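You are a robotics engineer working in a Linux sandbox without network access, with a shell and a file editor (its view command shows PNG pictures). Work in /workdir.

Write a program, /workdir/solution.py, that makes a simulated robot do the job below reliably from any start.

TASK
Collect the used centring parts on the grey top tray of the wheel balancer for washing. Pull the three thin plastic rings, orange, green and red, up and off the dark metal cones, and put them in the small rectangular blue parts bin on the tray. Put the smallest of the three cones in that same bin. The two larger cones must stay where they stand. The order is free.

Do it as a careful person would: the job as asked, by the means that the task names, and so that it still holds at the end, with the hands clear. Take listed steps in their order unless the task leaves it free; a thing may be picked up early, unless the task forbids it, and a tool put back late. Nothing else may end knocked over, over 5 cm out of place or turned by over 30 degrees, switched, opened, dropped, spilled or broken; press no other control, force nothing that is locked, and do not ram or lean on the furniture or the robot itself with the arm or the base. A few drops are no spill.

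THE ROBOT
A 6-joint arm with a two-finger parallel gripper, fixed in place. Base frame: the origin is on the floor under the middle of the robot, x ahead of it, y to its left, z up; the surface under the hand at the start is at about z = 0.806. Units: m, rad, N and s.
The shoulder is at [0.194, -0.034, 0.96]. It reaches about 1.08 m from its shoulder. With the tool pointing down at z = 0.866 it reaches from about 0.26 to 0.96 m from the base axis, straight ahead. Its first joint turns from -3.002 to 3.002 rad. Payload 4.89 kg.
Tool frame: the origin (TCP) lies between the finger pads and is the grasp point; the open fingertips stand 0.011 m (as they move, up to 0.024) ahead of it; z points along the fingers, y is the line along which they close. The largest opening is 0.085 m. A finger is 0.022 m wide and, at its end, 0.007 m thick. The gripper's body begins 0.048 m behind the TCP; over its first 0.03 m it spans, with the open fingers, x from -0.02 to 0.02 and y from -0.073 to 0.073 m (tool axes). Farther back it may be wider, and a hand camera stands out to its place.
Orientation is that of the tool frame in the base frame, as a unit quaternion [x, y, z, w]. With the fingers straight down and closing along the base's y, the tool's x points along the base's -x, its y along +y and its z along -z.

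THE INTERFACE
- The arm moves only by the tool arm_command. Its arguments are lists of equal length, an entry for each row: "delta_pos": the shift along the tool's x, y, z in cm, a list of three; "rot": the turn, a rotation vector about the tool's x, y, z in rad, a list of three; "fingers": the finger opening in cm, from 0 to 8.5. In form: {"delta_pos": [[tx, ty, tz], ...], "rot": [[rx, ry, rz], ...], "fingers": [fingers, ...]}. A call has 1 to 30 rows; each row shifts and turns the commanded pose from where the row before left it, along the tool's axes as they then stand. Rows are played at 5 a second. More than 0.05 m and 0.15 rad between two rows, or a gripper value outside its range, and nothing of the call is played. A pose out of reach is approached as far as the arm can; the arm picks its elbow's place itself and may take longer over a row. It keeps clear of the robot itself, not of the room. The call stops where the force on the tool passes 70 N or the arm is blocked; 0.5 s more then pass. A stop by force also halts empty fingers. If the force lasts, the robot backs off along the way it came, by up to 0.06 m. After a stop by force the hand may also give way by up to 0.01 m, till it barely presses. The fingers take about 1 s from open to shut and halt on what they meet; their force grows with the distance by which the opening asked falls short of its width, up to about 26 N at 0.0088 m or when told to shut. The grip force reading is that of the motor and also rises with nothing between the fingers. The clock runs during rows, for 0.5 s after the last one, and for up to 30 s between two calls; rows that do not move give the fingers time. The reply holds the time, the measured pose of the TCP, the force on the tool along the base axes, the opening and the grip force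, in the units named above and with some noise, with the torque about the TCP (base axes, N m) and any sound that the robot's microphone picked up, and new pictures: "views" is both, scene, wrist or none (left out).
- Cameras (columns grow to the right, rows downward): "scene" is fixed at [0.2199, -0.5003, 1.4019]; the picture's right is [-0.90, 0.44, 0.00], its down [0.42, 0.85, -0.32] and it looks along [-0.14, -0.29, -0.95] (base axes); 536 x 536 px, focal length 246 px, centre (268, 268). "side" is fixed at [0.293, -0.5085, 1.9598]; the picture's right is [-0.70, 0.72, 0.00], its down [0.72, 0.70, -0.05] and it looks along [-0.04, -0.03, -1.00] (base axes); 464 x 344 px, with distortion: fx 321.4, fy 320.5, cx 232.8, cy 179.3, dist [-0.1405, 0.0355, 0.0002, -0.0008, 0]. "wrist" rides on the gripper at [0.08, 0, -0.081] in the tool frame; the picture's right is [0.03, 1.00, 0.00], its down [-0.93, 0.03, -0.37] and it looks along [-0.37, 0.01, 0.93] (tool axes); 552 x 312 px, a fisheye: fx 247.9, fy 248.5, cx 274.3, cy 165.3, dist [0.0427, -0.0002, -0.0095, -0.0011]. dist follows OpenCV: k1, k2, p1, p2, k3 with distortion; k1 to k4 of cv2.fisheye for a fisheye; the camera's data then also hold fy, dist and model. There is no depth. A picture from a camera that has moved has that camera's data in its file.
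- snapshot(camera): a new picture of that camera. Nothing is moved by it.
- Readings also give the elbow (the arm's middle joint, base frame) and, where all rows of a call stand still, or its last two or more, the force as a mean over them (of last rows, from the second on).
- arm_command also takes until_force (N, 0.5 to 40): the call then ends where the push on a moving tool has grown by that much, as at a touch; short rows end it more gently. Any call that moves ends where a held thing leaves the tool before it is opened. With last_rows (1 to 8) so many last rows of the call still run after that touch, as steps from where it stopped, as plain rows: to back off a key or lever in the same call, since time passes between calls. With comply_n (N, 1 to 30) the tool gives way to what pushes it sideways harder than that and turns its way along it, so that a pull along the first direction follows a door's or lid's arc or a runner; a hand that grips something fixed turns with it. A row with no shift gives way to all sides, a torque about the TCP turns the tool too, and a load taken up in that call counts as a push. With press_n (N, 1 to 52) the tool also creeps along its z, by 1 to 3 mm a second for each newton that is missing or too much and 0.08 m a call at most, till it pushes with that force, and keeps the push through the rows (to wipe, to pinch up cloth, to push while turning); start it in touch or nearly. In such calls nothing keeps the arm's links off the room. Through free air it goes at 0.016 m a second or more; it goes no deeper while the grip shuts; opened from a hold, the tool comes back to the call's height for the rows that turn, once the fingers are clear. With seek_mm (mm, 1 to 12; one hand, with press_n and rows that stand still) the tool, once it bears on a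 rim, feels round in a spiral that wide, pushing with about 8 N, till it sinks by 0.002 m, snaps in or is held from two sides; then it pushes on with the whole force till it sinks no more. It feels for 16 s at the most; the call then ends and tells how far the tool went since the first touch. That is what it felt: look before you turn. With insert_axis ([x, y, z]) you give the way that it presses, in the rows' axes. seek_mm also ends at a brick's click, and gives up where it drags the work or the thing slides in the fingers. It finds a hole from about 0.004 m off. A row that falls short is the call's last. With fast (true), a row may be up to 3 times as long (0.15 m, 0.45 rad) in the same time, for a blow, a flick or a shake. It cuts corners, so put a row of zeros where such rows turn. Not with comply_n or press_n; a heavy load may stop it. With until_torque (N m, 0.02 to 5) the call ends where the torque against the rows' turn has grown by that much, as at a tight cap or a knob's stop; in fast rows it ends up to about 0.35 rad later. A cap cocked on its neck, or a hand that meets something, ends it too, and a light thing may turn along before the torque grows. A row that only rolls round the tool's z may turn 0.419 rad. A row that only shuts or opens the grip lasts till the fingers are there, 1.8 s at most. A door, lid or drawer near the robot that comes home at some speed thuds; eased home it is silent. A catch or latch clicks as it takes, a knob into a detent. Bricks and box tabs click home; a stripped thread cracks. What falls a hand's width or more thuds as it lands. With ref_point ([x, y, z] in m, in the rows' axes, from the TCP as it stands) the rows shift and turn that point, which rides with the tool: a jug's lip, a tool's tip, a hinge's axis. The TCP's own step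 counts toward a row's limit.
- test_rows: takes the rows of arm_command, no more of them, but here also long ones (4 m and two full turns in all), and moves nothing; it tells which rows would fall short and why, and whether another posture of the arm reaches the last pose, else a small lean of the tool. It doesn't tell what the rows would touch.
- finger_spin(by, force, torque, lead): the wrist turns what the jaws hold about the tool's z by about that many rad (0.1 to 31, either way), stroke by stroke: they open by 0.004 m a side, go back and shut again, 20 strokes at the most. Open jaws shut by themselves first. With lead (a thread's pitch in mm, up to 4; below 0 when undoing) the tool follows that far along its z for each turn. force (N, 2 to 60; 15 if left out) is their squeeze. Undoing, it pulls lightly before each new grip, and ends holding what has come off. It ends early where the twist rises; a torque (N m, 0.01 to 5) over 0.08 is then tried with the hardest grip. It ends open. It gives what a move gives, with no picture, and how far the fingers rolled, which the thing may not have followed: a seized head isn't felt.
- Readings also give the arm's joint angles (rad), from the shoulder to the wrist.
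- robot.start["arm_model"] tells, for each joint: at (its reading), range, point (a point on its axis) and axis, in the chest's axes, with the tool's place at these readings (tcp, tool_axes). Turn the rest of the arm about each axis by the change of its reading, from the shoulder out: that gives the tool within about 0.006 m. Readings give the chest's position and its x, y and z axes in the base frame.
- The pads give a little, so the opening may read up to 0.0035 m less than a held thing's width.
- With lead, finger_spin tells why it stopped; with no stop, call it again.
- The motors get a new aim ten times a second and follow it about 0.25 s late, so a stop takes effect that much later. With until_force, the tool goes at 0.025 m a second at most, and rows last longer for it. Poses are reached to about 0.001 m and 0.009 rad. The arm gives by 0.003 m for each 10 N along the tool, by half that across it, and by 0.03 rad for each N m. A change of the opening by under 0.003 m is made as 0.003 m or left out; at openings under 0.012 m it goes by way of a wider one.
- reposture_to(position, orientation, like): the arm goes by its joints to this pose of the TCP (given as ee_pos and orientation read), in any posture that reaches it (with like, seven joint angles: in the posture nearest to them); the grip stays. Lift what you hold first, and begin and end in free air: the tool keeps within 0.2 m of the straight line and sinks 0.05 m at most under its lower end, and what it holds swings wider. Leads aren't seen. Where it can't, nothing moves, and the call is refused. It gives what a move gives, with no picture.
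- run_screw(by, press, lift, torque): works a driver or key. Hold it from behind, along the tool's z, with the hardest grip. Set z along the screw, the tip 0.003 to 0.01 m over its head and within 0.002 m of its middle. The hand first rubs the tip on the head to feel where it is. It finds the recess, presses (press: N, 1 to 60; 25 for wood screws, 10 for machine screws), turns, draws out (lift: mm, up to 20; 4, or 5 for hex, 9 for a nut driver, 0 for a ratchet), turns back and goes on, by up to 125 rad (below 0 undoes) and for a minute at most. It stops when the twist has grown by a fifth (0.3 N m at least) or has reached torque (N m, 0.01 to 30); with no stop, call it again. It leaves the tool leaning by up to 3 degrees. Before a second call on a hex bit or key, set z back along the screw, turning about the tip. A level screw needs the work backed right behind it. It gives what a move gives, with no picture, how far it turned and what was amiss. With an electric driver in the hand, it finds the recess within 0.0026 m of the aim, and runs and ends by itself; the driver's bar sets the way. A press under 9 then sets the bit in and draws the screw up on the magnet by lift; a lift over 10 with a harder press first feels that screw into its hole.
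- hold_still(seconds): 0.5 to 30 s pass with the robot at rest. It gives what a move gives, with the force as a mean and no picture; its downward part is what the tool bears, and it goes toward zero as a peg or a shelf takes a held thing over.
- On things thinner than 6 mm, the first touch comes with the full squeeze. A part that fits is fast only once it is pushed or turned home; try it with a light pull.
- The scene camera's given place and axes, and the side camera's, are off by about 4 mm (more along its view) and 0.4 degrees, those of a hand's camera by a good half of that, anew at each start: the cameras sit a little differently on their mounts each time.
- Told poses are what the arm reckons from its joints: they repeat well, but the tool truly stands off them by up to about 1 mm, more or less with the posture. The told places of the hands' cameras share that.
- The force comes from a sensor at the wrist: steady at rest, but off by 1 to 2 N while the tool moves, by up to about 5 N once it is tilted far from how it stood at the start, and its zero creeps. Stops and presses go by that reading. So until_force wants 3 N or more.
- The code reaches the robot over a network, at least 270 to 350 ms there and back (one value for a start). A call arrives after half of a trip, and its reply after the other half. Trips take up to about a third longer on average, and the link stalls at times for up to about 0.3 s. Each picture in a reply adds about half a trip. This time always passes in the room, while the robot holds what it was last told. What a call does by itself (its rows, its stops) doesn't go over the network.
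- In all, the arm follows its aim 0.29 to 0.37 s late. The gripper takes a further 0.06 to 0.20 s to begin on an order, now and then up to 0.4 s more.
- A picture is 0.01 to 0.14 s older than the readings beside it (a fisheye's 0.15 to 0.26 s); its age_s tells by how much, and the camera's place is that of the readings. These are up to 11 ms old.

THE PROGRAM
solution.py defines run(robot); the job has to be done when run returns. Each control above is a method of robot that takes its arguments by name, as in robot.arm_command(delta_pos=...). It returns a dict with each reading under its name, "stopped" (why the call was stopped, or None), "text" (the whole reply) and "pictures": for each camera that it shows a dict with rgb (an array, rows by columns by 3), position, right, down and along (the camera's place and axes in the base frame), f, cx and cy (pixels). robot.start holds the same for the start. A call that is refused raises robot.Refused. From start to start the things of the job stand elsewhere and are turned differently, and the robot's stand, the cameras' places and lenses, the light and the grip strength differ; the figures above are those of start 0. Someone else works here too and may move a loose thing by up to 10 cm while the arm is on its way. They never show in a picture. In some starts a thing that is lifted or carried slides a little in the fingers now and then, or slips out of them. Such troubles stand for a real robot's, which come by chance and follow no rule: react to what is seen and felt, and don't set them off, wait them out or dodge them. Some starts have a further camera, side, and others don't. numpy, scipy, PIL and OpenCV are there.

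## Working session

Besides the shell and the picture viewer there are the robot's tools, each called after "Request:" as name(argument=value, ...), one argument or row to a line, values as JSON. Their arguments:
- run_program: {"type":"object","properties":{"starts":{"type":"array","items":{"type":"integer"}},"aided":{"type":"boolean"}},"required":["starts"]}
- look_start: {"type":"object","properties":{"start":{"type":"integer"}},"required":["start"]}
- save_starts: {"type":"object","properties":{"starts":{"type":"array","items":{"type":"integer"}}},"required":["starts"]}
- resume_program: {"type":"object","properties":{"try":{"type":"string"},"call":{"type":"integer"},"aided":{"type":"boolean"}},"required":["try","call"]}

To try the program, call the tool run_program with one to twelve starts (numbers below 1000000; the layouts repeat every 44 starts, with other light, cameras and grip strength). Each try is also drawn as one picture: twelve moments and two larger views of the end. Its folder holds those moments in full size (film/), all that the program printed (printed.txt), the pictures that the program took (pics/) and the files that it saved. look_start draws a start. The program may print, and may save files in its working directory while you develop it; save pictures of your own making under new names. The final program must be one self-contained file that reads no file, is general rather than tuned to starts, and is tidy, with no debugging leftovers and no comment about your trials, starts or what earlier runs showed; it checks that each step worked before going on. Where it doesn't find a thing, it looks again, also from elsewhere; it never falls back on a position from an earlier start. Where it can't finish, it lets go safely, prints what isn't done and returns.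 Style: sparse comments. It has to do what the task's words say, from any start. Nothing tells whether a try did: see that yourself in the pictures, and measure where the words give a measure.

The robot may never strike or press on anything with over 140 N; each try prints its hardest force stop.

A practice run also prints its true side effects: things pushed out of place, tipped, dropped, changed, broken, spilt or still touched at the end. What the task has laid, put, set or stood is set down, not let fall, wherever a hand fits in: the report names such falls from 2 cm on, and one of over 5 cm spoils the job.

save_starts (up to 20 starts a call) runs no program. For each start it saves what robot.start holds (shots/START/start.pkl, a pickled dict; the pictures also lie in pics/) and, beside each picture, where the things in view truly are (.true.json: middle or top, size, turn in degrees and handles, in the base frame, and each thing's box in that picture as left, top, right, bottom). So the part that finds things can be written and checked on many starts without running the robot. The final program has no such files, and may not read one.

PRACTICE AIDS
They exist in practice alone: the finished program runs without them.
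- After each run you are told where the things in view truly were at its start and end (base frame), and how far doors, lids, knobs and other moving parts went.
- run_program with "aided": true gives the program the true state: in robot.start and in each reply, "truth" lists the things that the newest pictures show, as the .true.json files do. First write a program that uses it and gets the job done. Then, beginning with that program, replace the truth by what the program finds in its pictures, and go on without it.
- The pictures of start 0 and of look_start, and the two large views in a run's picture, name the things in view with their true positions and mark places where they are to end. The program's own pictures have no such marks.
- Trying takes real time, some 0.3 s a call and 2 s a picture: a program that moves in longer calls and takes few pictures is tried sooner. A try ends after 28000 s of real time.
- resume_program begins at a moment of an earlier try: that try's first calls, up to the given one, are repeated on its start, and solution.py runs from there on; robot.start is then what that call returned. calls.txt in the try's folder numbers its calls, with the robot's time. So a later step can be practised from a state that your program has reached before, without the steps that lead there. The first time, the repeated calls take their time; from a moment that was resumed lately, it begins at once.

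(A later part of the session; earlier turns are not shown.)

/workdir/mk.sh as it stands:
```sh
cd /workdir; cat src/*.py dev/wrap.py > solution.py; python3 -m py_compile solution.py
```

```bash
cd /workdir && cat src/50_job.py
```

```text
# ---------------------------------------------------------------- the job

ORDER = ("orange ring", "green ring", "red ring", "small cone")
CLOSE, HIGH = 0.215, 0.36
SHORT_FALL, LONG_FALL = 0.019, 0.04
LEAST_CONE_WEIGHT = 2.5


class GiveUp(Exception):
    pass


class Job:
    def __init__(self, robot):
        self.robot, self.arm = robot, Arm(robot)
        self.fixed_cameras = [c for c in robot.start["pictures"] if c != "wrist"]
        self.plan = Planner(self.arm, View(robot.start, "wrist"))
        self.mount = np.zeros(3)
        self.casts = dict.fromkeys(robot.start["pictures"], 0.0)
        self.radii = dict(RING_RADII)
        self.bin = self.bin_home = None
        self.last_seen = {}
        self.handled = set()
        self.stored = {}
        self.held, self.grip_width = None, 0.0

    @property
    def tray(self):
        return self.plan.tray

    def on_floor(self, point, height=0.0):
        return np.array([point[0], point[1], self.tray.centre[2] + height])

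    # ------------------------------------------------------------ looking

    def fixed_views(self):
        views = [View(self.robot.snapshot(camera=c), c) for c in self.fixed_cameras]
        for view in views:
            view.read_colours(self.tray, self.casts[view.camera])
        return views

    def hand_view(self):
        if "wrist" not in (self.arm.reply.get("pictures") or {}):
            self.arm.rest(1, picture=True)
        view = View(self.arm.reply, "wrist", self.mount)
        view.read_colours(self.tray, self.casts["wrist"])
        if self.held is not None and not self.held.is_ring:
            view.hide(self.arm.pose.carry(self.held))
        return view

    def travel(self, goal, picture=False):
        step = 0.04 if self.held is None else 0.03
        return self.arm.play(self.plan.route(goal, self.held, step), picture=picture)

    def look(self, target, height=CLOSE, earlier=()):
        """A picture of the target from the hand, or of a place on the way to it if it cannot be faced."""
        home = self.arm.kin.base + 0.6 * unit((self.tray.centre - self.arm.kin.base) * [1, 1, 0])
        for share in (0, 0.15, 0.3, 0.6, 1):
            pose = self.plan.viewpoint(target + share * (home - target) * [1, 1, 0], height, earlier)
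            if pose is not None:
                self.travel(pose, picture=True)
                break
        return self.hand_view()

    def spots(self, name, views):
        """Places where the thing may be, the likeliest first."""
        if name == "bin":
            return colour_spots(views, self.tray, HUES[name], 0.05, 2e-3)
        if name in RING_RADII:
            return colour_spots(views, self.tray, HUES[name], 0.03, 1e-4, 2)
        cones = find_cones(views, self.tray)
        if name in cones:
            return [cones[name].centre]
        unknown = busy_spots(views, self.tray, 3) if name in self.handled else []
        return [p for p in unknown if all(flat_distance(p, c.centre) > 0.04 for c in cones.values())]

    def leads(self, name):
        """Where the thing was last seen, then what the fixed cameras suggest, then what a round over the tray does."""
        if name in self.last_seen:
            yield self.last_seen[name]
            yield from self.spots(name, [self.look(self.last_seen[name], HIGH)])
        yield from self.spots(name, self.fixed_views())
        for place in self.tray.world(Tray.OVERVIEW):
            yield from self.spots(name, [self.look(place, HIGH)])

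    def see_ring(self, name, views, near, within):
        """The ring as the views show it near a point, with the worst of its agreements with them."""
        spots = [p for p in self.spots(name, views) if flat_distance(p, near) < within]
        ring = spots and fit_ring(name, Part.ring(name, spots[0], UP, self.radii[name]), views, any_way=True)
        if not ring:
            return None, 0.0
        return ring, np.min(np.array([ring_agreement(name, ring, v) for v in views]) / (0.45, 0.8))

    def see(self, name, views, near, within):
        if name in RING_RADII:
            ring, agreement = self.see_ring(name, views, near, within)
            return ring if agreement > (1 if len(views) > 1 else 0.5) else None
        cones = [find_cones(views, self.tray, near, within, self.bin.scale).get(name)]
        if name in self.handled:
            cones.append(find_fallen_cone(name, views, self.tray, near, within, self.bin.scale))
        return max(filter(None, cones), key=lambda c: outline_score(c, views) - 0.05 * (c.tilt > 0), default=None)

    def locate(self, name):
        """The part, or None, and two close views that agree on it."""
        for lead in self.leads(name):
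            views = [self.look(lead)]
            for _ in range(3):
                rough = self.see(name, views[-1:], lead, 0.2)
                if rough is None:
                    break
                lead = self.on_floor(rough.centre, np.clip(rough.centre[2] - self.tray.centre[2], 0.005, 0.05))
                views.append(self.look(lead, earlier=views))
                for other in views[-2::-1]:
                    part = self.see(name, [other, views[-1]], lead, 0.05)
                    if part is not None:
                        self.last_seen[name] = part.centre
                        return part, [other, views[-1]]
        return None, []

    def neighbours(self, name, near, views):
        """Everything else that the views show around a point."""
        cones = find_cones(views, self.tray, near, 0.2, self.bin.scale)
        self.last_seen.update({n: c.centre for n, c in cones.items() if n not in self.last_seen})
        things = [c for c in cones.values() if name in RING_RADII or flat_distance(c.centre, near) > 0.035]
        for other in set(RING_RADII) - {name} - set(self.stored):
            ring, agreement = self.see_ring(other, views, near, 0.16)
            things += [ring] * int(agreement > 0.6)
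        if any(flat_distance(p, near) < 0.25 for p in self.spots("bin", views)):
            known = self.bin
            if self.update_bin(views) and flat_distance(self.bin.centre, known.centre) < 0.02:
                self.bin = known
        return things + [self.bin]

    def update_bin(self, views, sized=True):
        """Fits the bin anew; False if the views do not show it well."""
        tub, score = None, 0
        if self.bin is not None:
            tub, score = fit_bin(self.bin, views, sized=sized)
        if score < 0.93:
            for spot in self.spots("bin", views):
                guess = Bin(self.on_floor(spot), 0, self.bin.scale if self.bin else USUAL_SCALE)
                tub, score = max((tub, score), fit_bin(guess, views, any_way=True, sized=sized), key=lambda f: f[1])
        if score < 0.8 or max(sample(v.free, v.outline(tub.faces())).mean() for v in views) < 0.35:
            return False
        self.bin, self.last_seen["bin"] = tub, tub.centre + 0.04 * UP
        return True

    def find_bin(self):
        for lead in self.leads("bin"):
            first = self.look(lead, 0.29)
            for spot in self.spots("bin", [first]):
                if self.update_bin([first, self.look(spot, 0.29, [first])], sized=False):
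                    return
        raise GiveUp("the blue bin was not found")

    # ------------------------------------------------------------ getting ready

    def survey(self):
        views = [View(self.robot.start, c) for c in self.fixed_cameras]
        tray = find_tray(views)
        swing = self.arm.kin.swing(self.arm.pose)
        self.arm.swing_to(swing)
        for aside in (0.5, -0.5):
            if tray is None:
                self.arm.swing_to(swing + aside, picture=True)
                views = [View(self.robot.snapshot(camera=c), c) for c in self.fixed_cameras]
                tray = find_tray(views) or find_tray(views + [View(self.arm.reply, "wrist")])
        if tray is None:
            raise GiveUp("the balancer's tray was not found")
        self.plan.tray = tray
        for view in views:
            view.read_colours(tray)
            self.casts[view.camera] = warm_cast([view], tray) or 0.0
            view.read_colours(tray, self.casts[view.camera])
        for name in HUES:
            for spot in self.spots(name, views)[:1]:
                self.last_seen[name] = spot

    def free_spots(self, near, views, radius):
        """Points of the floor around which the views show nothing but bare tray."""
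        grid = bare_places(views, self.tray, radius)
        return grid[np.argsort(flat_distance(grid, near))]

    def touch_floor(self, view):
        """The height of the tray's floor, felt with the shut fingers at a place that the view shows bare."""
        arm, kin = self.arm, self.arm.kin
        for spot in self.free_spots(arm.pose.p, [view], 0.08):
            above = kin.rolled(spot + (tip_lead(0) + 0.035) * UP, -UP, kin.roll(arm.pose))
            if kin.strain(above) > 0.2 or self.tray.fixture_distance(spot + 0.1 * UP) < 0.1:
                continue
            arm.opening = 0.0
            touched = self.travel(above) and not arm.feel(above.shifted(-0.06 * UP), 3, 0.045) and arm.stopped
            arm.rest()
            height = arm.pose.p[2] - tip_lead(0)
            arm.move(above)
            return height if touched and abs(height - spot[2]) < 0.022 else None
        return None

    def calibrate(self):
        """Learns how the hand's camera sits, and where exactly the tray stands and its floor lies."""
        replies, views = [self.robot.start], []
        places = self.tray.world(Tray.OVERVIEW)
        for place in places[np.argsort(abs(flat_distance(places, self.arm.kin.base) - 0.6))]:
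            self.arm.opening = MAX_OPENING
            self.look(place, HIGH)
            replies.append(self.arm.reply)
            self.mount = fit_mount(replies)
            views.append(self.hand_view())
            floor = self.touch_floor(views[-1]) if len(views) > 1 else None
            if floor is not None:
                self.plan.tray = fit_tray(Tray(np.append(self.tray.centre[:2], floor), self.tray.yaw), views)
                self.arm.opening = RING_OPENING
                return
        raise GiveUp("the tray's floor could not be felt")

    def match_colours(self):
        """Shows the hand's camera both the red and the orange ring, so that it can tell them apart."""
        views = []
        known = [self.last_seen[name] for name in ("red ring", "orange ring") if name in self.last_seen]
        for place in known + list(self.tray.world(Tray.OVERVIEW)):
            views.append(self.look(place, 0.29))
            cast = warm_cast(views, self.tray)
            if cast is not None and len(views) >= len(known):
                self.casts["wrist"] = cast
                return

    # ------------------------------------------------------------ picking

    def settled(self, ring, things):
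        """A ring that lies about flat is taken to rest exactly on the floor or on a cone."""
        tops = [t.end(1)[2] for t in things if isinstance(t, Part) and flat_distance(t.centre, ring.centre) < t.narrow]
        for level in [self.tray.centre[2]] + tops:
            if ring.tilt < 0.13 and abs(ring.end(-1)[2] - level) < 0.0035:
                return replace(ring, centre=np.append(ring.centre[:2], level + ring.height / 2), axis=UP)
        return ring

    def still_there(self, name, part, view):
        if part.is_ring:
            again = fit_ring(name, part, [view], within=part.wide + 0.02, trust=(0.004, 0.003, 0.3, 0.0005))
            if again is None or ring_agreement(name, again, view)[0] < 0.35:
                return False
            shift = again.centre - part.centre
        else:
            shifts = lattice(*[np.linspace(-0.016, 0.016, 33)] * 2, [0])
            scores = cone_score(part, [view], shifts)
            if scores.max() < 0.15:
                return False
            shift = shifts[scores.argmax()]
        return np.linalg.norm(np.cross(shift, unit(part.centre - view.pos))) < 0.004

    def holding(self):
        """Whether the part is still in the fingers. A cone whose wall has become thinner there has slid down."""
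        part, width = self.held, self.arm.width
        if width < (0.0012 if part.is_ring else 0.006):
            self.held = None
            if not part.is_ring and self.bin_home is None:
                self.bin_home = self.bin
        elif not part.is_ring and width < self.grip_width - 0.003:
            slid = min((self.grip_width - width) / (part.wide - part.narrow), 0.55) * part.height
            self.held, self.grip_width = replace(part, centre=part.centre + (0, 0, slid)), width
        return self.held is not None

    def pick(self, name, part, grasp):
        """Takes the part up; False if it has moved or does not come along."""
        arm = self.arm
        hover = grasp.pose.backed(APPROACH)
        arm.opening = grasp.opening
        rise = excess(TRAVEL_HEIGHT - 0.01, self.plan.lowest(hover, hand_shape(mm(grasp.opening))[0]))
        if not self.travel(arm.kin.within_reach(hover.shifted(rise * UP)), picture=True):
            return False
        if not self.still_there(name, part, self.hand_view()):
            return False
        if arm.move(hover, 0.012, guard=5):
            arm.feel(grasp.pose)
        if np.linalg.norm(arm.pose.p - grasp.pose.p) < (0.003 if part.is_ring else 0.008):
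            arm.grip(0.0)
            self.held, self.grip_width = grasp.held, arm.width
            self.handled.add(name)
            if self.holding():
                arm.move(arm.pose.shifted(0.03 * UP), 0.005, guard=15)
                arm.rest()
                if self.holding() and self.held is not grasp.held:
                    self.put_down_here()
            if self.held is not None:
                return True
            arm.grip(grasp.opening)
        arm.move(arm.pose.backed(0.04), 0.015)
        return False

    # ------------------------------------------------------------ placing

    def view_with_load(self, name):
        """A picture from the hand, from which a held ring's place in the fingers is taken anew."""
        view, hand = self.hand_view(), self.arm.pose
        part = hand.carry(self.held)
        if part.is_ring:
            ring = fit_ring(name, part, [view], on_tray=False, within=part.wide + 0.02, trust=(0.004, 0.003, 0.3, 0.0003))
            if ring is not None and min(ring_agreement(name, ring, view, on_tray=False)) > 0.6:
                part, self.held = ring, hand.in_hand(ring)
        else:
            view.hide(part)
        return view

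    def level_in_bin(self, spot, part):
        """The height at which the part would rest at a spot of the bin, in the bin's frame."""
        under = [p for p in self.stored.values() if flat_distance(p.centre, spot) < 0.85 * (p.wide + part.wide)]
        return max([p.end(1)[2] for p in under], default=Bin.FLOOR)

    def bin_spots(self):
        """Places for the held part and their costs: two rings go side by side, the rest on top of the wider one."""
        part, below = self.held, list(self.stored.values())
        slack = excess((Bin.HALF - Bin.WALL) * self.bin.scale - 0.003, part.wide)
        if part.is_ring and (len(below) < 2 or not all(p.is_ring for p in below)):
            wanted = -slack * (np.sign(max(below, key=lambda p: p.height).centre[:2]) if below else 1)
        else:
            along = max(below, key=lambda p: p.wide).centre[1] if below else 0
            wanted = np.clip([0, along * (0.7 if part.is_ring else 1)], -slack, slack)
        flat = np.vstack([lattice(np.linspace(-1, 1, 3), np.linspace(-1, 1, 7)) * slack, wanted])
        spots = [(x, y, self.level_in_bin((x, y, 0), part)) for x, y in flat]
        return self.bin.world(spots), (np.linalg.norm(flat - wanted, axis=1) / 0.03) ** 1.5

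    def set_down(self, release, greatest_fall):
        """Lowers the held part till it rests and lets go; if it is stopped too high, it is lifted again."""
        arm = self.arm
        above, laden = arm.pose, arm.force[2]
        beyond = 0.003 if self.held.is_ring else self.plan.lowest(release.pose, self.held.rims) + 0.003
        arm.feel(release.pose.shifted(-beyond * UP), slow_part=beyond + 0.02)
        if self.holding() and release.fall + arm.pose.p[2] - release.pose.p[2] < greatest_fall:
            self.let_go(release.opening, laden)
        else:
            arm.move(above, 0.015)

    def put_down_here(self):
        arm, laden = self.arm, self.arm.force[2]
        arm.feel(arm.pose.shifted(-(self.plan.lowest(arm.pose, self.held.rims) + 0.003) * UP))
        self.let_go(arm.width + 0.012, laden)

    def shed_cone(self, laden):
        """True once the cone's weight is off the open hand; if it is wedged on the finger, it is rubbed off."""
        arm, low = self.arm, self.arm.pose
        lifted = low.shifted(0.012 * UP)
        inward = unit((low.R @ self.held.centre) * (1, 1, 0))
        for push in (0, 0.01, 0.014, 0.018, 0.018):
            pressed = low.shifted(-push * UP)
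            arm.play(arm.pose.path_through([pressed, pressed.shifted(0.45 * push * inward), lifted], 0.004))
            if arm.force[2] > laden + LEAST_CONE_WEIGHT:
                return True
        return False

    def let_go(self, opening, laden):
        arm = self.arm
        arm.grip(opening)
        clear = arm.kin.within_reach(arm.pose.shifted(0.04 * UP))
        if self.held.is_ring or self.shed_cone(laden):
            self.held = None
            arm.move(clear, 0.01)
        else:
            arm.grip(0.0)

    def carry_over(self, name, release, picture=False):
        """Brings the held part above the place of its release; False if it does not get there."""
        rise = TRAVEL_HEIGHT - self.plan.lowest(release.pose, self.held.rims)
        arrived = self.travel(self.arm.kin.within_reach(release.pose.shifted(rise * UP)), picture)
        self.last_seen[name] = self.on_floor(self.arm.pose.carry(self.held).centre, 0.02)
        if not arrived:
            self.arm.rest(4)
        return self.holding() and arrived

    def lay_down(self, name, spots, others):
        """Lays the held part on the bare tray, as flat as the arm can, to take it anew."""
        costs = np.linspace(0, 0.3, len(spots)) + 5 * excess(flat_distance(spots, self.arm.kin.base), 0.8)
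        release = self.plan.release(self.held, spots, costs, others, 0.0, (15, 30, 45, 55, 62))
        if release is not None and self.carry_over(name, release):
            self.set_down(release, LONG_FALL)

    def place(self, name, greatest_fall):
        """Sets the held part into the bin, after a last look from above; it stays in the hand if that fails."""
        def plan():
            release = self.plan.release(self.held, *self.bin_spots(), [self.bin], self.bin.yaw)
            return release if release is not None and release.fall < greatest_fall else None

        for _ in range(3):
            release = self.held and plan()
            if not release or not self.carry_over(name, release, picture=True):
                return
            if not self.update_bin([self.view_with_load(name)]):
                self.find_bin()
            release = plan()
            if release and self.carry_over(name, release):
                self.set_down(release, greatest_fall)

    def store(self, name, part):
        spot = self.bin.local(part.centre)
        spot[2] = self.level_in_bin(spot, part) + part.height / 2
        self.stored[name] = replace(part, centre=spot, axis=UP)

    def in_bin(self, name):
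        """Looks into the bin, from two sides if need be, and notes the part if it lies there."""
        views = []
        for _ in range(2):
            views.append(self.look(self.bin.centre + 0.02 * UP, 0.25, views))
            if not self.update_bin(views[-1:]):
                self.find_bin()
                views = [self.look(self.bin.centre + 0.02 * UP, 0.25)]
            part = find_in_bin(name, self.bin, views[-1], self.radii)
            if part is not None:
                self.store(name, part)
                return True
        return False

    def deliver(self, name, may_regrip, spots, others):
        """Puts the held part into the bin, or else back on the tray."""
        self.place(name, SHORT_FALL)
        if self.held is not None and may_regrip and abs(self.held.axis[2]) < 0.95:
            self.lay_down(name, spots, others)
        self.place(name, LONG_FALL)
        if self.held is not None:
            self.lay_down(name, spots, others)
        if self.held is not None:
            raise GiveUp(f"no place was found for the {name}")

    def collect(self, name):
        failed = []
        for attempt in range(6):
            self.arm.opening = RING_OPENING
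            part, views = self.locate(name)
            if part is None:
                self.in_bin(name)
                return
            self.plan.tray = fit_tray(self.tray, views, wide=False)
            others = self.neighbours(name, part.centre, views)
            if self.bin.holds(part.centre):
                self.store(name, part)
                return
            if part.is_ring:
                part, self.radii[name] = self.settled(part, others), part.radius
            grasp = self.plan.grasp(part, others, failed)
            if grasp is None:
                return
            if not self.pick(name, part, grasp):
                failed.append(grasp.pose)
                continue
            self.deliver(name, attempt < 3, self.free_spots(part.centre, views, part.wide + 0.02)[:120:10], others)
            if flat_distance(self.last_seen[name], self.bin.centre) < Bin.extent and self.in_bin(name):
                return

    def recheck(self):
        """Strikes off a stored ring that turns out to lie on the tray."""
        views = self.fixed_views()
        for name in [n for n in self.stored if n in RING_RADII]:
            strays = [p for p in self.spots(name, views) if flat_distance(p, self.bin.centre) > Bin.extent]
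            for spot in strays[:1]:
                self.last_seen[name] = spot
                ring, agreement = self.see_ring(name, [self.look(spot)], spot, 0.06)
                if agreement > 1 and not self.bin.holds(self.on_floor(ring.centre)):
                    del self.stored[name]

    def bin_shoved(self):
        home = self.bin_home or self.bin
        return flat_distance(home.centre, self.bin.centre) > 0.03 or abs(wrap(home.yaw - self.bin.yaw)) > 0.35

    def restore_bin(self):
        """Slides the bin back to where it stood before the cone slipped out of the hand."""
        arm = self.arm
        contents = [p.moved(self.bin.centre, self.bin.axes) for p in self.stored.values()]
        way = self.plan.drag(self.bin, self.bin_home, contents)
        arm.opening = WALL_OPENING
        if way is None or not self.travel(way[0].backed(APPROACH)):
            return
        if arm.feel(way[0]):
            arm.grip(0.0)
            arm.play(arm.pose.path_through(way[1:], 0.005), guard=15)
            arm.grip(WALL_OPENING)
        arm.move(arm.pose.backed(0.04), 0.01)
        self.last_seen["bin"] = self.on_floor(arm.pose.p, 0.04)
        self.find_bin()

    def work(self):
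        self.survey()
        self.calibrate()
        self.match_colours()
        self.find_bin()
        for _ in range(3):
            for name in ORDER:
                if name not in self.stored:
                    self.collect(name)
            if self.bin_shoved():
                self.restore_bin()
            self.recheck()
            if len(self.stored) == len(ORDER) and not self.bin_shoved():
                return
        if self.bin_shoved():
            raise GiveUp("the bin was pushed aside and could not be slid back")

    def withdraw(self):
        """Sets down whatever is still held and lifts the hand clear."""
        arm = self.arm
        if self.held is not None:
            self.put_down_here()
        if self.tray is not None and self.held is None:
            rise = excess(0.16, self.plan.lowest(arm.pose, hand_shape(mm(arm.width))[0]))
            arm.move(arm.kin.within_reach(arm.pose.shifted(rise * UP)), 0.02)


def run(robot):
    job = Job(robot)
    try:
        job.work()
    except (GiveUp, robot.Refused) as reason:
        print(f"Stopped: {reason}")
    job.withdraw()
    missing = [name for name in ORDER if name not in job.stored]
    print("Not in the bin: " + ", ".join(missing) if missing else "The three rings and the small cone are in the bin.")
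```

```bash
cd /workdir && sh mk.sh && tail -5 solution.py && cat chk.py
```

```text
        _run(_R[0])
    except Exception:
        _say(traceback.format_exc()); print(traceback.format_exc()[-600:])
    open('trace.txt', 'w').write('\n'.join(_OUT) + '\n')
    pickle.dump([dict(r) for r in _LOG], open('log.pkl', 'wb'))
import sys,re
for d in sys.argv[1:]:
    ev=[]
    for l in open(d+'/trace.txt'):
        n=re.search(r'#(\d+)',l); n=n.group(1) if n else '?'
        for k,t in (('pick  -> False','pickF'),('still_there  -> False','moved'),('lay_down','lay'),('left the tool','slip'),('out of reach','reach'),('release  -> None','norelease'),('grasp  -> None','nogrip'),('Traceback','CRASH'),('blocked','BLOCK'),('passed 70','FORCE')):
            if k in l: ev.append(t+n)
        if re.search(r'in_bin.*-> False',l): ev.append('notin'+n)
        if re.search(r'update_bin.*-> False',l): ev.append('nobin'+n)
        if re.search(r'locate.*-> \[None',l): ev.append('lost'+n)
        m=re.search(r'release  -> .*fall (\d+)',l)
        if m and int(m.group(1))>15: ev.append('fall%s@%s'%(m.group(1),n))
    print(d[5:],' '.join(ev))
```

Request:
run_program(
  starts=[87,131,175,107,61,62,92,63,45,49,52,53],
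  aided=true,
)

```text
start 87: the program ran to its end; ended at 227 s after 73 calls; force stops 0; side effects: none; picture: runs/028_start87/film.png
truly, at the start (base frame, m): hub ring middle [0.364, -0.737, 0.854], turned -84.0 degrees; blue weight bin top [0.138, -0.907, 0.809], turned 142.0 degrees; hub ring middle [0.648, -0.601, 0.854], turned 35.0 degrees; hub ring middle [0.122, -0.574, 0.854], turned 152.0 degrees; blue weight bin middle [0.138, -0.907, 0.842], turned 142.0 degrees; eighty millimetre centring cone middle [0.131, -0.569, 0.828], turned 74.0 degrees; one hundred millimetre centring cone middle [0.371, -0.738, 0.828], turned -170.0 degrees; one hundred twenty millimetre centring cone middle [0.653, -0.608, 0.828], turned -63.0 degrees; wide wheel balancer distance arm middle [0.037, -0.396, 0.809], slid to -0.0 (shut 0.0, open 0.18)
truly, at the end (base frame, m): hub ring middle [0.097, -0.93, 0.813], turned -109.0 degrees; blue weight bin top [0.141, -0.905, 0.809], turned 142.0 degrees; hub ring middle [0.107, -0.929, 0.82], turned -38.0 degrees; hub ring middle [0.19, -0.88, 0.813], turned -55.0 degrees; blue weight bin middle [0.141, -0.906, 0.842], turned 142.0 degrees; eighty millimetre centring cone middle [0.145, -0.922, 0.838], turned 80.0 degrees; one hundred millimetre centring cone middle [0.371, -0.738, 0.828], turned -170.0 degrees; one hundred twenty millimetre centring cone middle [0.653, -0.608, 0.828], turned -63.0 degrees; wide wheel balancer start button middle [0.547, -1.135, 0.886], slid to -0.0 (shut 0.0, open 0.004); wide wheel balancer stop button middle [0.477, -1.133, 0.886], slid to -0.0 (shut 0.0, open 0.004); wide wheel balancer clamp switch middle [0.347, -1.122, 0.866], turned to -0.0 degrees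 (shut 0.0, open 90.0)
truly, parts that move: wide wheel balancer distance arm slides from 0 (shut) to 180 (open) mm: -0 at the start, -0 to -0 on the way, -0 at the end; wide wheel balancer shaft turns from 0 (shut) to 360 (open) degrees: -0 at the start, -0 to -0 on the way, -0 at the end; wide wheel balancer clamp switch turns from 0 (shut) to 90 (open) degrees: -0 at the start, -0 to -0 on the way, -0 at the end; wide wheel balancer stop button slides from 0 (shut) to 4 (open) mm: -0 at the start, -0 to -0 on the way, -0 at the end; wide wheel balancer start button slides from 0 (shut) to 4 (open) mm: -0 at the start, -0 to -0 on the way, -0 at the end
The three rings and the small cone are in the bin.

start 131: the program ran to its end; ended at 222 s after 72 calls; force stops 0; side effects: none; picture: runs/028_start131/film.png
truly, at the start (base frame, m): hub ring middle [0.364, -0.737, 0.854], turned -84.0 degrees; blue weight bin top [0.138, -0.907, 0.809], turned 142.0 degrees; hub ring middle [0.648, -0.601, 0.854], turned 35.0 degrees; hub ring middle [0.122, -0.574, 0.854], turned 152.0 degrees; blue weight bin middle [0.138, -0.907, 0.842], turned 142.0 degrees; eighty millimetre centring cone middle [0.131, -0.569, 0.828], turned 74.0 degrees; one hundred millimetre centring cone middle [0.371, -0.738, 0.828], turned -170.0 degrees; one hundred twenty millimetre centring cone middle [0.653, -0.608, 0.828], turned -63.0 degrees; wide wheel balancer shaft middle [-0.128, -0.75, 0.706], turned to -0.0 degrees (shut 0.0, open 360.0)
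truly, at the end (base frame, m): hub ring middle [0.107, -0.933, 0.813], turned -70.0 degrees; blue weight bin top [0.138, -0.907, 0.809], turned 142.0 degrees; hub ring middle [0.124, -0.913, 0.819], turned 11.0 degrees; hub ring middle [0.172, -0.874, 0.813], turned -118.0 degrees; blue weight bin middle [0.138, -0.907, 0.842], turned 142.0 degrees; eighty millimetre centring cone middle [0.132, -0.913, 0.845], turned 88.0 degrees; one hundred millimetre centring cone middle [0.371, -0.738, 0.828], turned -170.0 degrees; one hundred twenty millimetre centring cone middle [0.653, -0.608, 0.828], turned -63.0 degrees; wide wheel balancer clamp switch middle [0.347, -1.122, 0.866], turned to -0.0 degrees (shut 0.0, open 90.0); wide wheel balancer shaft middle [-0.128, -0.75, 0.706], turned to -0.0 degrees (shut 0.0, open 360.0)
truly, parts that move: wide wheel balancer shaft turns from 0 (shut) to 360 (open) degrees: -0 at the start, -0 to -0 on the way, -0 at the end; wide wheel balancer distance arm slides from 0 (shut) to 180 (open) mm: -0 at the start, -0 to -0 on the way, -0 at the end; wide wheel balancer clamp switch turns from 0 (shut) to 90 (open) degrees: -0 at the start, -0 to -0 on the way, -0 at the end; wide wheel balancer stop button slides from 0 (shut) to 4 (open) mm: -0 at the start, -0 to -0 on the way, -0 at the end; wide wheel balancer start button slides from 0 (shut) to 4 (open) mm: -0 at the start, -0 to -0 on the way, -0 at the end
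The three rings and the small cone are in the bin.

start 175: the program ran to its end; ended at 280 s after 90 calls; force stops 0; side effects: none; picture: runs/028_start175/film.png
truly, at the start (base frame, m): hub ring middle [0.364, -0.737, 0.854], turned -84.0 degrees; blue weight bin top [0.138, -0.907, 0.809], turned 142.0 degrees; hub ring middle [0.648, -0.601, 0.854], turned 35.0 degrees; hub ring middle [0.122, -0.574, 0.854], turned 152.0 degrees; blue weight bin middle [0.138, -0.907, 0.842], turned 142.0 degrees; eighty millimetre centring cone middle [0.131, -0.569, 0.828], turned 74.0 degrees; one hundred millimetre centring cone middle [0.371, -0.738, 0.828], turned -170.0 degrees; one hundred twenty millimetre centring cone middle [0.653, -0.608, 0.828], turned -63.0 degrees; wide wheel balancer distance arm middle [0.036, -0.396, 0.809], slid to -0.0 (shut 0.0, open 0.18)
truly, at the end (base frame, m): hub ring middle [0.108, -0.946, 0.813], turned -96.0 degrees; blue weight bin top [0.138, -0.907, 0.809], turned 142.0 degrees; hub ring middle [0.123, -0.919, 0.819], turned 22.0 degrees; hub ring middle [0.181, -0.879, 0.813], turned 56.0 degrees; blue weight bin middle [0.138, -0.907, 0.842], turned 142.0 degrees; eighty millimetre centring cone middle [0.128, -0.916, 0.845], turned 51.0 degrees; one hundred millimetre centring cone middle [0.371, -0.738, 0.828], turned -170.0 degrees; one hundred twenty millimetre centring cone middle [0.653, -0.608, 0.828], turned -63.0 degrees; wide wheel balancer distance arm middle [0.036, -0.396, 0.809], slid to -0.0 (shut 0.0, open 0.18); wide wheel balancer shaft middle [-0.128, -0.75, 0.706], turned to -0.0 degrees (shut 0.0, open 360.0); wide wheel balancer clamp switch middle [0.347, -1.122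, 0.866], turned to -0.0 degrees (shut 0.0, open 90.0)
truly, parts that move: wide wheel balancer distance arm slides from 0 (shut) to 180 (open) mm: -0 at the start, -0 to -0 on the way, -0 at the end; wide wheel balancer shaft turns from 0 (shut) to 360 (open) degrees: -0 at the start, -0 to -0 on the way, -0 at the end; wide wheel balancer clamp switch turns from 0 (shut) to 90 (open) degrees: -0 at the start, -0 to -0 on the way, -0 at the end; wide wheel balancer stop button slides from 0 (shut) to 4 (open) mm: -0 at the start, -0 to -0 on the way, -0 at the end; wide wheel balancer start button slides from 0 (shut) to 4 (open) mm: -0 at the start, -0 to -0 on the way, -0 at the end
The three rings and the small cone are in the bin.

start 107: the program ran to its end; ended at 387 s after 123 calls; force stops 0; side effects: none; picture: runs/028_start107/film.png
truly, at the start (base frame, m): hub ring middle [0.595, -0.635, 0.818], turned 84.0 degrees; blue weight bin top [0.291, -0.788, 0.817], turned -125.0 degrees; hub ring middle [0.796, -0.375, 0.861], turned -49.0 degrees; hub ring middle [0.224, -0.572, 0.818], turned 86.0 degrees; blue weight bin middle [0.291, -0.788, 0.849], turned -125.0 degrees; eighty millimetre centring cone middle [0.277, -0.511, 0.835], turned 76.0 degrees; one hundred millimetre centring cone middle [0.553, -0.562, 0.835], turned -106.0 degrees; one hundred twenty millimetre centring cone middle [0.803, -0.375, 0.835], turned -158.0 degrees; wide wheel balancer distance arm middle [0.098, -0.319, 0.816], slid to -0.0 (shut 0.0, open 0.18)
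truly, at the end (base frame, m): hub ring middle [0.318, -0.819, 0.821], turned -20.0 degrees; blue weight bin top [0.291, -0.788, 0.817], turned -125.0 degrees; hub ring middle [0.308, -0.804, 0.83], turned -146.0 degrees; hub ring middle [0.268, -0.753, 0.821], turned -11.0 degrees; blue weight bin middle [0.291, -0.788, 0.849], turned -125.0 degrees; eighty millimetre centring cone middle [0.307, -0.794, 0.854], turned -10.0 degrees; one hundred millimetre centring cone middle [0.553, -0.562, 0.835], turned -106.0 degrees; one hundred twenty millimetre centring cone middle [0.803, -0.375, 0.835], turned -158.0 degrees; wide wheel balancer distance arm middle [0.098, -0.319, 0.816], slid to -0.0 (shut 0.0, open 0.18)
truly, parts that move: wide wheel balancer distance arm slides from 0 (shut) to 180 (open) mm: -0 at the start, -0 to -0 on the way, -0 at the end; wide wheel balancer shaft turns from 0 (shut) to 360 (open) degrees: -0 at the start, -0 to -0 on the way, -0 at the end; wide wheel balancer clamp switch turns from 0 (shut) to 90 (open) degrees: -0 at the start, -0 to -0 on the way, -0 at the end; wide wheel balancer stop button slides from 0 (shut) to 4 (open) mm: -0 at the start, -0 to -0 on the way, -0 at the end; wide wheel balancer start button slides from 0 (shut) to 4 (open) mm: -0 at the start, -0 to -0 on the way, -0 at the end
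The three rings and the small cone are in the bin.

start 61: the program ran to its end; ended at 236 s after 74 calls; force stops 0; side effects: none; picture: runs/028_start61/film.png
truly, at the start (base frame, m): hub ring middle [0.344, -0.727, 0.86], turned 61.0 degrees; blue weight bin top [0.107, -0.811, 0.815], turned -157.0 degrees; hub ring middle [0.696, -0.431, 0.86], turned 97.0 degrees; hub ring middle [0.198, -0.353, 0.86], turned -166.0 degrees; blue weight bin middle [0.107, -0.811, 0.848], turned -157.0 degrees; eighty millimetre centring cone middle [0.201, -0.345, 0.833], turned 92.0 degrees; one hundred millimetre centring cone middle [0.351, -0.736, 0.833], turned -42.0 degrees; one hundred twenty millimetre centring cone middle [0.704, -0.435, 0.833], turned -13.0 degrees; wide wheel balancer distance arm middle [0.016, -0.325, 0.814], slid to -0.0 (shut 0.0, open 0.18)
truly, at the end (base frame, m): hub ring middle [0.107, -0.86, 0.819], turned -113.0 degrees; blue weight bin top [0.106, -0.811, 0.815], turned -157.0 degrees; hub ring middle [0.109, -0.854, 0.827], turned -113.0 degrees; hub ring middle [0.105, -0.761, 0.819], turned 29.0 degrees; blue weight bin middle [0.106, -0.811, 0.848], turned -157.0 degrees; eighty millimetre centring cone middle [0.12, -0.817, 0.846], turned -133.0 degrees; one hundred millimetre centring cone middle [0.351, -0.736, 0.833], turned -42.0 degrees; one hundred twenty millimetre centring cone middle [0.704, -0.435, 0.833], turned -13.0 degrees; wide wheel balancer clamp switch middle [0.316, -1.055, 0.871], turned to -0.0 degrees (shut 0.0, open 90.0); wide wheel balancer shaft middle [-0.154, -0.677, 0.711], turned to -0.0 degrees (shut 0.0, open 360.0)
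truly, parts that move: wide wheel balancer distance arm slides from 0 (shut) to 180 (open) mm: -0 at the start, -0 to -0 on the way, -0 at the end; wide wheel balancer shaft turns from 0 (shut) to 360 (open) degrees: -0 at the start, -0 to -0 on the way, -0 at the end; wide wheel balancer clamp switch turns from 0 (shut) to 90 (open) degrees: -0 at the start, -0 to -0 on the way, -0 at the end; wide wheel balancer stop button slides from 0 (shut) to 4 (open) mm: -0 at the start, -0 to -0 on the way, -0 at the end; wide wheel balancer start button slides from 0 (shut) to 4 (open) mm: -0 at the start, -0 to -0 on the way, -0 at the end
The three rings and the small cone are in the bin.

start 62: the program ran to its end; ended at 235 s after 73 calls; force stops 0; side effects: none; picture: runs/028_start62/film.png
truly, at the start (base frame, m): hub ring middle [0.557, -0.659, 0.859], turned -143.0 degrees; blue weight bin top [0.119, -0.671, 0.813], turned -29.0 degrees; hub ring middle [0.637, -0.417, 0.859], turned 30.0 degrees; hub ring middle [0.209, -0.408, 0.859], turned 116.0 degrees; blue weight bin middle [0.119, -0.671, 0.847], turned -29.0 degrees; eighty millimetre centring cone middle [0.216, -0.417, 0.832], turned 36.0 degrees; one hundred millimetre centring cone middle [0.56, -0.645, 0.832], turned 123.0 degrees; one hundred twenty millimetre centring cone middle [0.628, -0.423, 0.832], turned -44.0 degrees
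truly, at the end (base frame, m): hub ring middle [0.153, -0.646, 0.818], turned -54.0 degrees; blue weight bin top [0.119, -0.671, 0.813], turned -29.0 degrees; hub ring middle [0.131, -0.645, 0.824], turned 151.0 degrees; hub ring middle [0.087, -0.703, 0.818], turned -48.0 degrees; blue weight bin middle [0.119, -0.671, 0.847], turned -29.0 degrees; eighty millimetre centring cone middle [0.124, -0.65, 0.85], turned -172.0 degrees; one hundred millimetre centring cone middle [0.56, -0.645, 0.832], turned 123.0 degrees; one hundred twenty millimetre centring cone middle [0.628, -0.423, 0.832], turned -44.0 degrees; wide wheel balancer stop button middle [0.44, -1.109, 0.89], slid to -0.0 (shut 0.0, open 0.004)
truly, parts that move: wide wheel balancer distance arm slides from 0 (shut) to 180 (open) mm: -0 at the start, -0 to -0 on the way, -0 at the end; wide wheel balancer shaft turns from 0 (shut) to 360 (open) degrees: -0 at the start, -0 to -0 on the way, -0 at the end; wide wheel balancer clamp switch turns from 0 (shut) to 90 (open) degrees: -0 at the start, -0 to -0 on the way, -0 at the end; wide wheel balancer stop button slides from 0 (shut) to 4 (open) mm: -0 at the start, -0 to -0 on the way, -0 at the end
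The three rings and the small cone are in the bin.

start 92: the program ran to its end; ended at 264 s after 82 calls; force stops 0; side effects: none; picture: runs/028_start92/film.png
truly, at the start (base frame, m): hub ring middle [0.428, -0.566, 0.838], turned -80.0 degrees; blue weight bin top [0.227, -0.809, 0.816], turned -169.0 degrees; hub ring middle [0.687, -0.519, 0.86], turned 120.0 degrees; hub ring middle [0.142, -0.414, 0.839], turned 132.0 degrees; blue weight bin middle [0.227, -0.809, 0.848], turned -169.0 degrees; eighty millimetre centring cone middle [0.17, -0.38, 0.834], turned 13.0 degrees; one hundred millimetre centring cone middle [0.455, -0.53, 0.834], turned -162.0 degrees; one hundred twenty millimetre centring cone middle [0.7, -0.525, 0.834], turned 17.0 degrees; wide wheel balancer shaft middle [-0.078, -0.669, 0.712], turned to -0.0 degrees (shut 0.0, open 360.0)
truly, at the end (base frame, m): hub ring middle [0.236, -0.84, 0.82], turned -108.0 degrees; hub ring middle [0.233, -0.831, 0.831], turned -55.0 degrees; hub ring middle [0.215, -0.763, 0.82], turned 98.0 degrees; blue weight bin middle [0.226, -0.806, 0.848], turned -169.0 degrees; eighty millimetre centring cone middle [0.23, -0.83, 0.857], turned -75.0 degrees; one hundred millimetre centring cone middle [0.455, -0.53, 0.834], turned -162.0 degrees; one hundred twenty millimetre centring cone middle [0.7, -0.525, 0.834], turned 17.0 degrees; wide wheel balancer clamp switch middle [0.399, -1.04, 0.872], turned to -0.0 degrees (shut 0.0, open 90.0); wide wheel balancer stop button middle [0.529, -1.051, 0.892], slid to -0.0 (shut 0.0, open 0.004); wide wheel balancer shaft middle [-0.078, -0.669, 0.712], turned to -0.0 degrees (shut 0.0, open 360.0)
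truly, parts that move: wide wheel balancer shaft turns from 0 (shut) to 360 (open) degrees: -0 at the start, -0 to -0 on the way, -0 at the end; wide wheel balancer distance arm slides from 0 (shut) to 180 (open) mm: -0 at the start, -0 to -0 on the way, -0 at the end; wide wheel balancer clamp switch turns from 0 (shut) to 90 (open) degrees: -0 at the start, -0 to -0 on the way, -0 at the end; wide wheel balancer stop button slides from 0 (shut) to 4 (open) mm: -0 at the start, -0 to -0 on the way, -0 at the end; wide wheel balancer start button slides from 0 (shut) to 4 (open) mm: -0 at the start, -0 to -0 on the way, -0 at the end
The three rings and the small cone are in the bin.

start 63: the program ran to its end; ended at 309 s after 96 calls; force stops 0; side effects: none; picture: runs/028_start63/film.png
truly, at the start (base frame, m): hub ring middle [0.594, -0.64, 0.818], turned 79.0 degrees; blue weight bin top [0.291, -0.788, 0.817], turned -125.0 degrees; hub ring middle [0.796, -0.376, 0.861], turned -49.0 degrees; hub ring middle [0.239, -0.583, 0.818], turned 127.0 degrees; blue weight bin middle [0.291, -0.788, 0.849], turned -125.0 degrees; eighty millimetre centring cone middle [0.277, -0.511, 0.835], turned 76.0 degrees; one hundred millimetre centring cone middle [0.552, -0.562, 0.835], turned -106.0 degrees; one hundred twenty millimetre centring cone middle [0.803, -0.375, 0.835], turned -158.0 degrees; wide wheel balancer shaft middle [-0.028, -0.689, 0.714], turned to -0.0 degrees (shut 0.0, open 360.0)
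truly, at the end (base frame, m): hub ring middle [0.316, -0.823, 0.821], turned 42.0 degrees; blue weight bin top [0.291, -0.789, 0.817], turned -126.0 degrees; hub ring middle [0.306, -0.799, 0.827], turned 75.0 degrees; hub ring middle [0.258, -0.748, 0.821], turned -172.0 degrees; blue weight bin middle [0.291, -0.789, 0.849], turned -126.0 degrees; eighty millimetre centring cone middle [0.296, -0.792, 0.851], turned -35.0 degrees; one hundred millimetre centring cone middle [0.552, -0.562, 0.835], turned -106.0 degrees; one hundred twenty millimetre centring cone middle [0.803, -0.375, 0.835], turned -158.0 degrees; wide wheel balancer clamp switch middle [0.485, -1.007, 0.874], turned to 0.0 degrees (shut 0.0, open 90.0); wide wheel balancer stop button middle [0.615, -1.005, 0.894], slid to -0.0 (shut 0.0, open 0.004); wide wheel balancer shaft middle [-0.028, -0.689, 0.714], turned to -0.0 degrees (shut 0.0, open 360.0)
truly, parts that move: wide wheel balancer shaft turns from 0 (shut) to 360 (open) degrees: -0 at the start, -0 to -0 on the way, -0 at the end; wide wheel balancer distance arm slides from 0 (shut) to 180 (open) mm: -0 at the start, -0 to -0 on the way, -0 at the end; wide wheel balancer clamp switch turns from 0 (shut) to 90 (open) degrees: 0 at the start, 0 to 0 on the way, 0 at the end; wide wheel balancer stop button slides from 0 (shut) to 4 (open) mm: -0 at the start, -0 to -0 on the way, -0 at the end; wide wheel balancer start button slides from 0 (shut) to 4 (open) mm: -0 at the start, -0 to -0 on the way, -0 at the end
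The three rings and the small cone are in the bin.

start 45: the program ran to its end; ended at 246 s after 74 calls; force stops 0; side effects: none; picture: runs/028_start45/film.png
truly, at the start (base frame, m): hub ring middle [0.5, -0.457, 0.824], turned 169.0 degrees; blue weight bin top [0.802, -0.534, 0.823], turned -49.0 degrees; hub ring middle [0.417, -0.105, 0.868], turned 161.0 degrees; hub ring middle [0.503, -0.727, 0.824], turned 26.0 degrees; blue weight bin middle [0.802, -0.534, 0.856], turned -49.0 degrees; eighty millimetre centring cone middle [0.491, -0.8, 0.841], turned -59.0 degrees; one hundred millimetre centring cone middle [0.454, -0.548, 0.841], turned 85.0 degrees; one hundred twenty millimetre centring cone middle [0.428, -0.104, 0.841], turned 54.0 degrees; wide wheel balancer start button middle [0.732, -0.048, 0.899], slid to -0.0 (shut 0.0, open 0.004); wide wheel balancer stop button middle [0.782, -0.096, 0.899], slid to -0.0 (shut 0.0, open 0.004)
truly, at the end (base frame, m): hub ring middle [0.845, -0.515, 0.827], turned 14.0 degrees; blue weight bin top [0.801, -0.535, 0.823], turned -49.0 degrees; hub ring middle [0.839, -0.516, 0.835], turned 15.0 degrees; hub ring middle [0.758, -0.55, 0.827], turned 76.0 degrees; blue weight bin middle [0.801, -0.535, 0.856], turned -49.0 degrees; eighty millimetre centring cone middle [0.807, -0.522, 0.855], turned 27.0 degrees; one hundred millimetre centring cone middle [0.454, -0.548, 0.841], turned 85.0 degrees; one hundred twenty millimetre centring cone middle [0.428, -0.104, 0.841], turned 54.0 degrees; wide wheel balancer start button middle [0.732, -0.048, 0.899], slid to -0.0 (shut 0.0, open 0.004); wide wheel balancer stop button middle [0.782, -0.096, 0.899], slid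 to -0.0 (shut 0.0, open 0.004)
truly, parts that move: wide wheel balancer start button slides from 0 (shut) to 4 (open) mm: -0 at the start, -0 to -0 on the way, -0 at the end; wide wheel balancer stop button slides from 0 (shut) to 4 (open) mm: -0 at the start, -0 to -0 on the way, -0 at the end; wide wheel balancer clamp switch turns from 0 (shut) to 90 (open) degrees: -0 at the start, -0 to -0 on the way, -0 at the end; wide wheel balancer distance arm slides from 0 (shut) to 180 (open) mm: -0 at the start, -0 to -0 on the way, -0 at the end; wide wheel balancer shaft turns from 0 (shut) to 360 (open) degrees: -0 at the start, -0 to -0 on the way, -0 at the end
The three rings and the small cone are in the bin.

start 49: the program ran to its end; ended at 256 s after 76 calls; force stops 0; side effects: none; picture: runs/028_start49/film.png
truly, at the start (base frame, m): hub ring middle [0.291, -0.808, 0.856], turned 112.0 degrees; blue weight bin top [0.019, -0.926, 0.811], turned -177.0 degrees; hub ring middle [0.615, -0.532, 0.856], turned -88.0 degrees; hub ring middle [0.007, -0.635, 0.812], turned -88.0 degrees; blue weight bin middle [0.019, -0.926, 0.844], turned -177.0 degrees; eighty millimetre centring cone middle [0.046, -0.684, 0.829], turned 115.0 degrees; one hundred millimetre centring cone middle [0.3, -0.818, 0.829], turned 5.0 degrees; one hundred twenty millimetre centring cone middle [0.612, -0.539, 0.829], turned 169.0 degrees
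truly, at the end (base frame, m): hub ring middle [0.013, -0.948, 0.815], turned -14.0 degrees; hub ring middle [0.019, -0.929, 0.825], turned 71.0 degrees; hub ring middle [0.033, -0.877, 0.815], turned 110.0 degrees; blue weight bin middle [0.019, -0.926, 0.844], turned -177.0 degrees; eighty millimetre centring cone middle [0.017, -0.933, 0.851], turned -168.0 degrees; one hundred millimetre centring cone middle [0.3, -0.818, 0.829], turned 5.0 degrees; one hundred twenty millimetre centring cone middle [0.612, -0.539, 0.829], turned 169.0 degrees; wide wheel balancer clamp switch middle [0.243, -1.107, 0.867], turned to -0.0 degrees (shut 0.0, open 90.0); wide wheel balancer stop button middle [0.372, -1.125, 0.887], slid to -0.0 (shut 0.0, open 0.004); wide wheel balancer shaft middle [-0.212, -0.711, 0.707], turned to -0.0 degrees (shut 0.0, open 360.0)
truly, parts that move: wide wheel balancer distance arm slides from 0 (shut) to 180 (open) mm: -0 at the start, -0 to -0 on the way, -0 at the end; wide wheel balancer clamp switch turns from 0 (shut) to 90 (open) degrees: -0 at the start, -0 to -0 on the way, -0 at the end; wide wheel balancer shaft turns from 0 (shut) to 360 (open) degrees: -0 at the start, -0 to -0 on the way, -0 at the end; wide wheel balancer stop button slides from 0 (shut) to 4 (open) mm: -0 at the start, -0 to -0 on the way, -0 at the end; wide wheel balancer start button slides from 0 (shut) to 4 (open) mm: -0 at the start, -0 to -0 on the way, -0 at the end
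The three rings and the small cone are in the bin.

start 52: the program ran to its end; ended at 224 s after 73 calls; force stops 0; side effects: none; picture: runs/028_start52/film.png
truly, at the start (base frame, m): hub ring middle [0.395, -0.527, 0.806], turned 21.0 degrees; blue weight bin top [0.244, -0.841, 0.805], turned 79.0 degrees; hub ring middle [0.69, -0.523, 0.85], turned 165.0 degrees; hub ring middle [0.283, -0.533, 0.85], turned -39.0 degrees; blue weight bin middle [0.244, -0.841, 0.838], turned 79.0 degrees; eighty millimetre centring cone middle [0.274, -0.525, 0.823], turned -119.0 degrees; one hundred millimetre centring cone middle [0.467, -0.45, 0.823], turned -171.0 degrees; one hundred twenty millimetre centring cone middle [0.696, -0.516, 0.823], turned 70.0 degrees
truly, at the end (base frame, m): hub ring middle [0.21, -0.822, 0.809], turned 8.0 degrees; blue weight bin top [0.244, -0.842, 0.804], turned 79.0 degrees; hub ring middle [0.217, -0.838, 0.819], turned 153.0 degrees; hub ring middle [0.286, -0.863, 0.809], turned 31.0 degrees; blue weight bin middle [0.244, -0.842, 0.838], turned 79.0 degrees; eighty millimetre centring cone middle [0.232, -0.853, 0.842], turned 168.0 degrees; one hundred millimetre centring cone middle [0.467, -0.45, 0.823], turned -171.0 degrees; one hundred twenty millimetre centring cone middle [0.696, -0.516, 0.823], turned 70.0 degrees; wide wheel balancer clamp switch middle [0.445, -1.05, 0.861], turned to -0.0 degrees (shut 0.0, open 90.0); wide wheel balancer stop button middle [0.575, -1.047, 0.881], slid to -0.0 (shut 0.0, open 0.004); wide wheel balancer shaft middle [-0.069, -0.734, 0.701], turned to -0.0 degrees (shut 0.0, open 360.0)
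truly, parts that move: wide wheel balancer distance arm slides from 0 (shut) to 180 (open) mm: -0 at the start, -0 to -0 on the way, -0 at the end; wide wheel balancer clamp switch turns from 0 (shut) to 90 (open) degrees: -0 at the start, -0 to -0 on the way, -0 at the end; wide wheel balancer stop button slides from 0 (shut) to 4 (open) mm: -0 at the start, -0 to -0 on the way, -0 at the end; wide wheel balancer shaft turns from 0 (shut) to 360 (open) degrees: -0 at the start, -0 to -0 on the way, -0 at the end; wide wheel balancer start button slides from 0 (shut) to 4 (open) mm: -0 at the start, -0 to -0 on the way, -0 at the end
The three rings and the small cone are in the bin.

start 53: the program ran to its end; ended at 254 s after 76 calls; force stops 0; side effects: none; picture: runs/028_start53/film.png
truly, at the start (base frame, m): hub ring middle [0.538, -0.651, 0.816], turned -41.0 degrees; blue weight bin top [0.197, -0.942, 0.814], turned 83.0 degrees; hub ring middle [0.656, -0.761, 0.859], turned 32.0 degrees; hub ring middle [0.129, -0.615, 0.859], turned -163.0 degrees; blue weight bin middle [0.197, -0.942, 0.847], turned 83.0 degrees; eighty millimetre centring cone middle [0.137, -0.621, 0.832], turned 116.0 degrees; one hundred millimetre centring cone middle [0.47, -0.687, 0.832], turned 158.0 degrees; one hundred twenty millimetre centring cone middle [0.658, -0.757, 0.832], turned -76.0 degrees; wide wheel balancer distance arm middle [0.061, -0.395, 0.813], slid to -0.0 (shut 0.0, open 0.18)
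truly, at the end (base frame, m): hub ring middle [0.153, -0.941, 0.818], turned 173.0 degrees; blue weight bin top [0.196, -0.941, 0.814], turned 83.0 degrees; hub ring middle [0.173, -0.928, 0.827], turned 132.0 degrees; hub ring middle [0.24, -0.963, 0.818], turned 112.0 degrees; blue weight bin middle [0.196, -0.941, 0.847], turned 83.0 degrees; eighty millimetre centring cone middle [0.194, -0.929, 0.85], turned 79.0 degrees; one hundred millimetre centring cone middle [0.47, -0.687, 0.832], turned 158.0 degrees; one hundred twenty millimetre centring cone middle [0.658, -0.757, 0.832], turned -76.0 degrees; wide wheel balancer clamp switch middle [0.401, -1.107, 0.871], turned to -0.0 degrees (shut 0.0, open 90.0); wide wheel balancer stop button middle [0.531, -1.113, 0.891], slid to -0.0 (shut 0.0, open 0.004); wide wheel balancer start button middle [0.601, -1.113, 0.891], slid to -0.0 (shut 0.0, open 0.004)
truly, parts that move: wide wheel balancer distance arm slides from 0 (shut) to 180 (open) mm: -0 at the start, -0 to -0 on the way, -0 at the end; wide wheel balancer shaft turns from 0 (shut) to 360 (open) degrees: -0 at the start, -0 to -0 on the way, -0 at the end; wide wheel balancer clamp switch turns from 0 (shut) to 90 (open) degrees: -0 at the start, -0 to -0 on the way, -0 at the end; wide wheel balancer stop button slides from 0 (shut) to 4 (open) mm: -0 at the start, -0 to -0 on the way, -0 at the end; wide wheel balancer start button slides from 0 (shut) to 4 (open) mm: -0 at the start, -0 to -0 on the way, -0 at the end
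The three rings and the small cone are in the bin.
```

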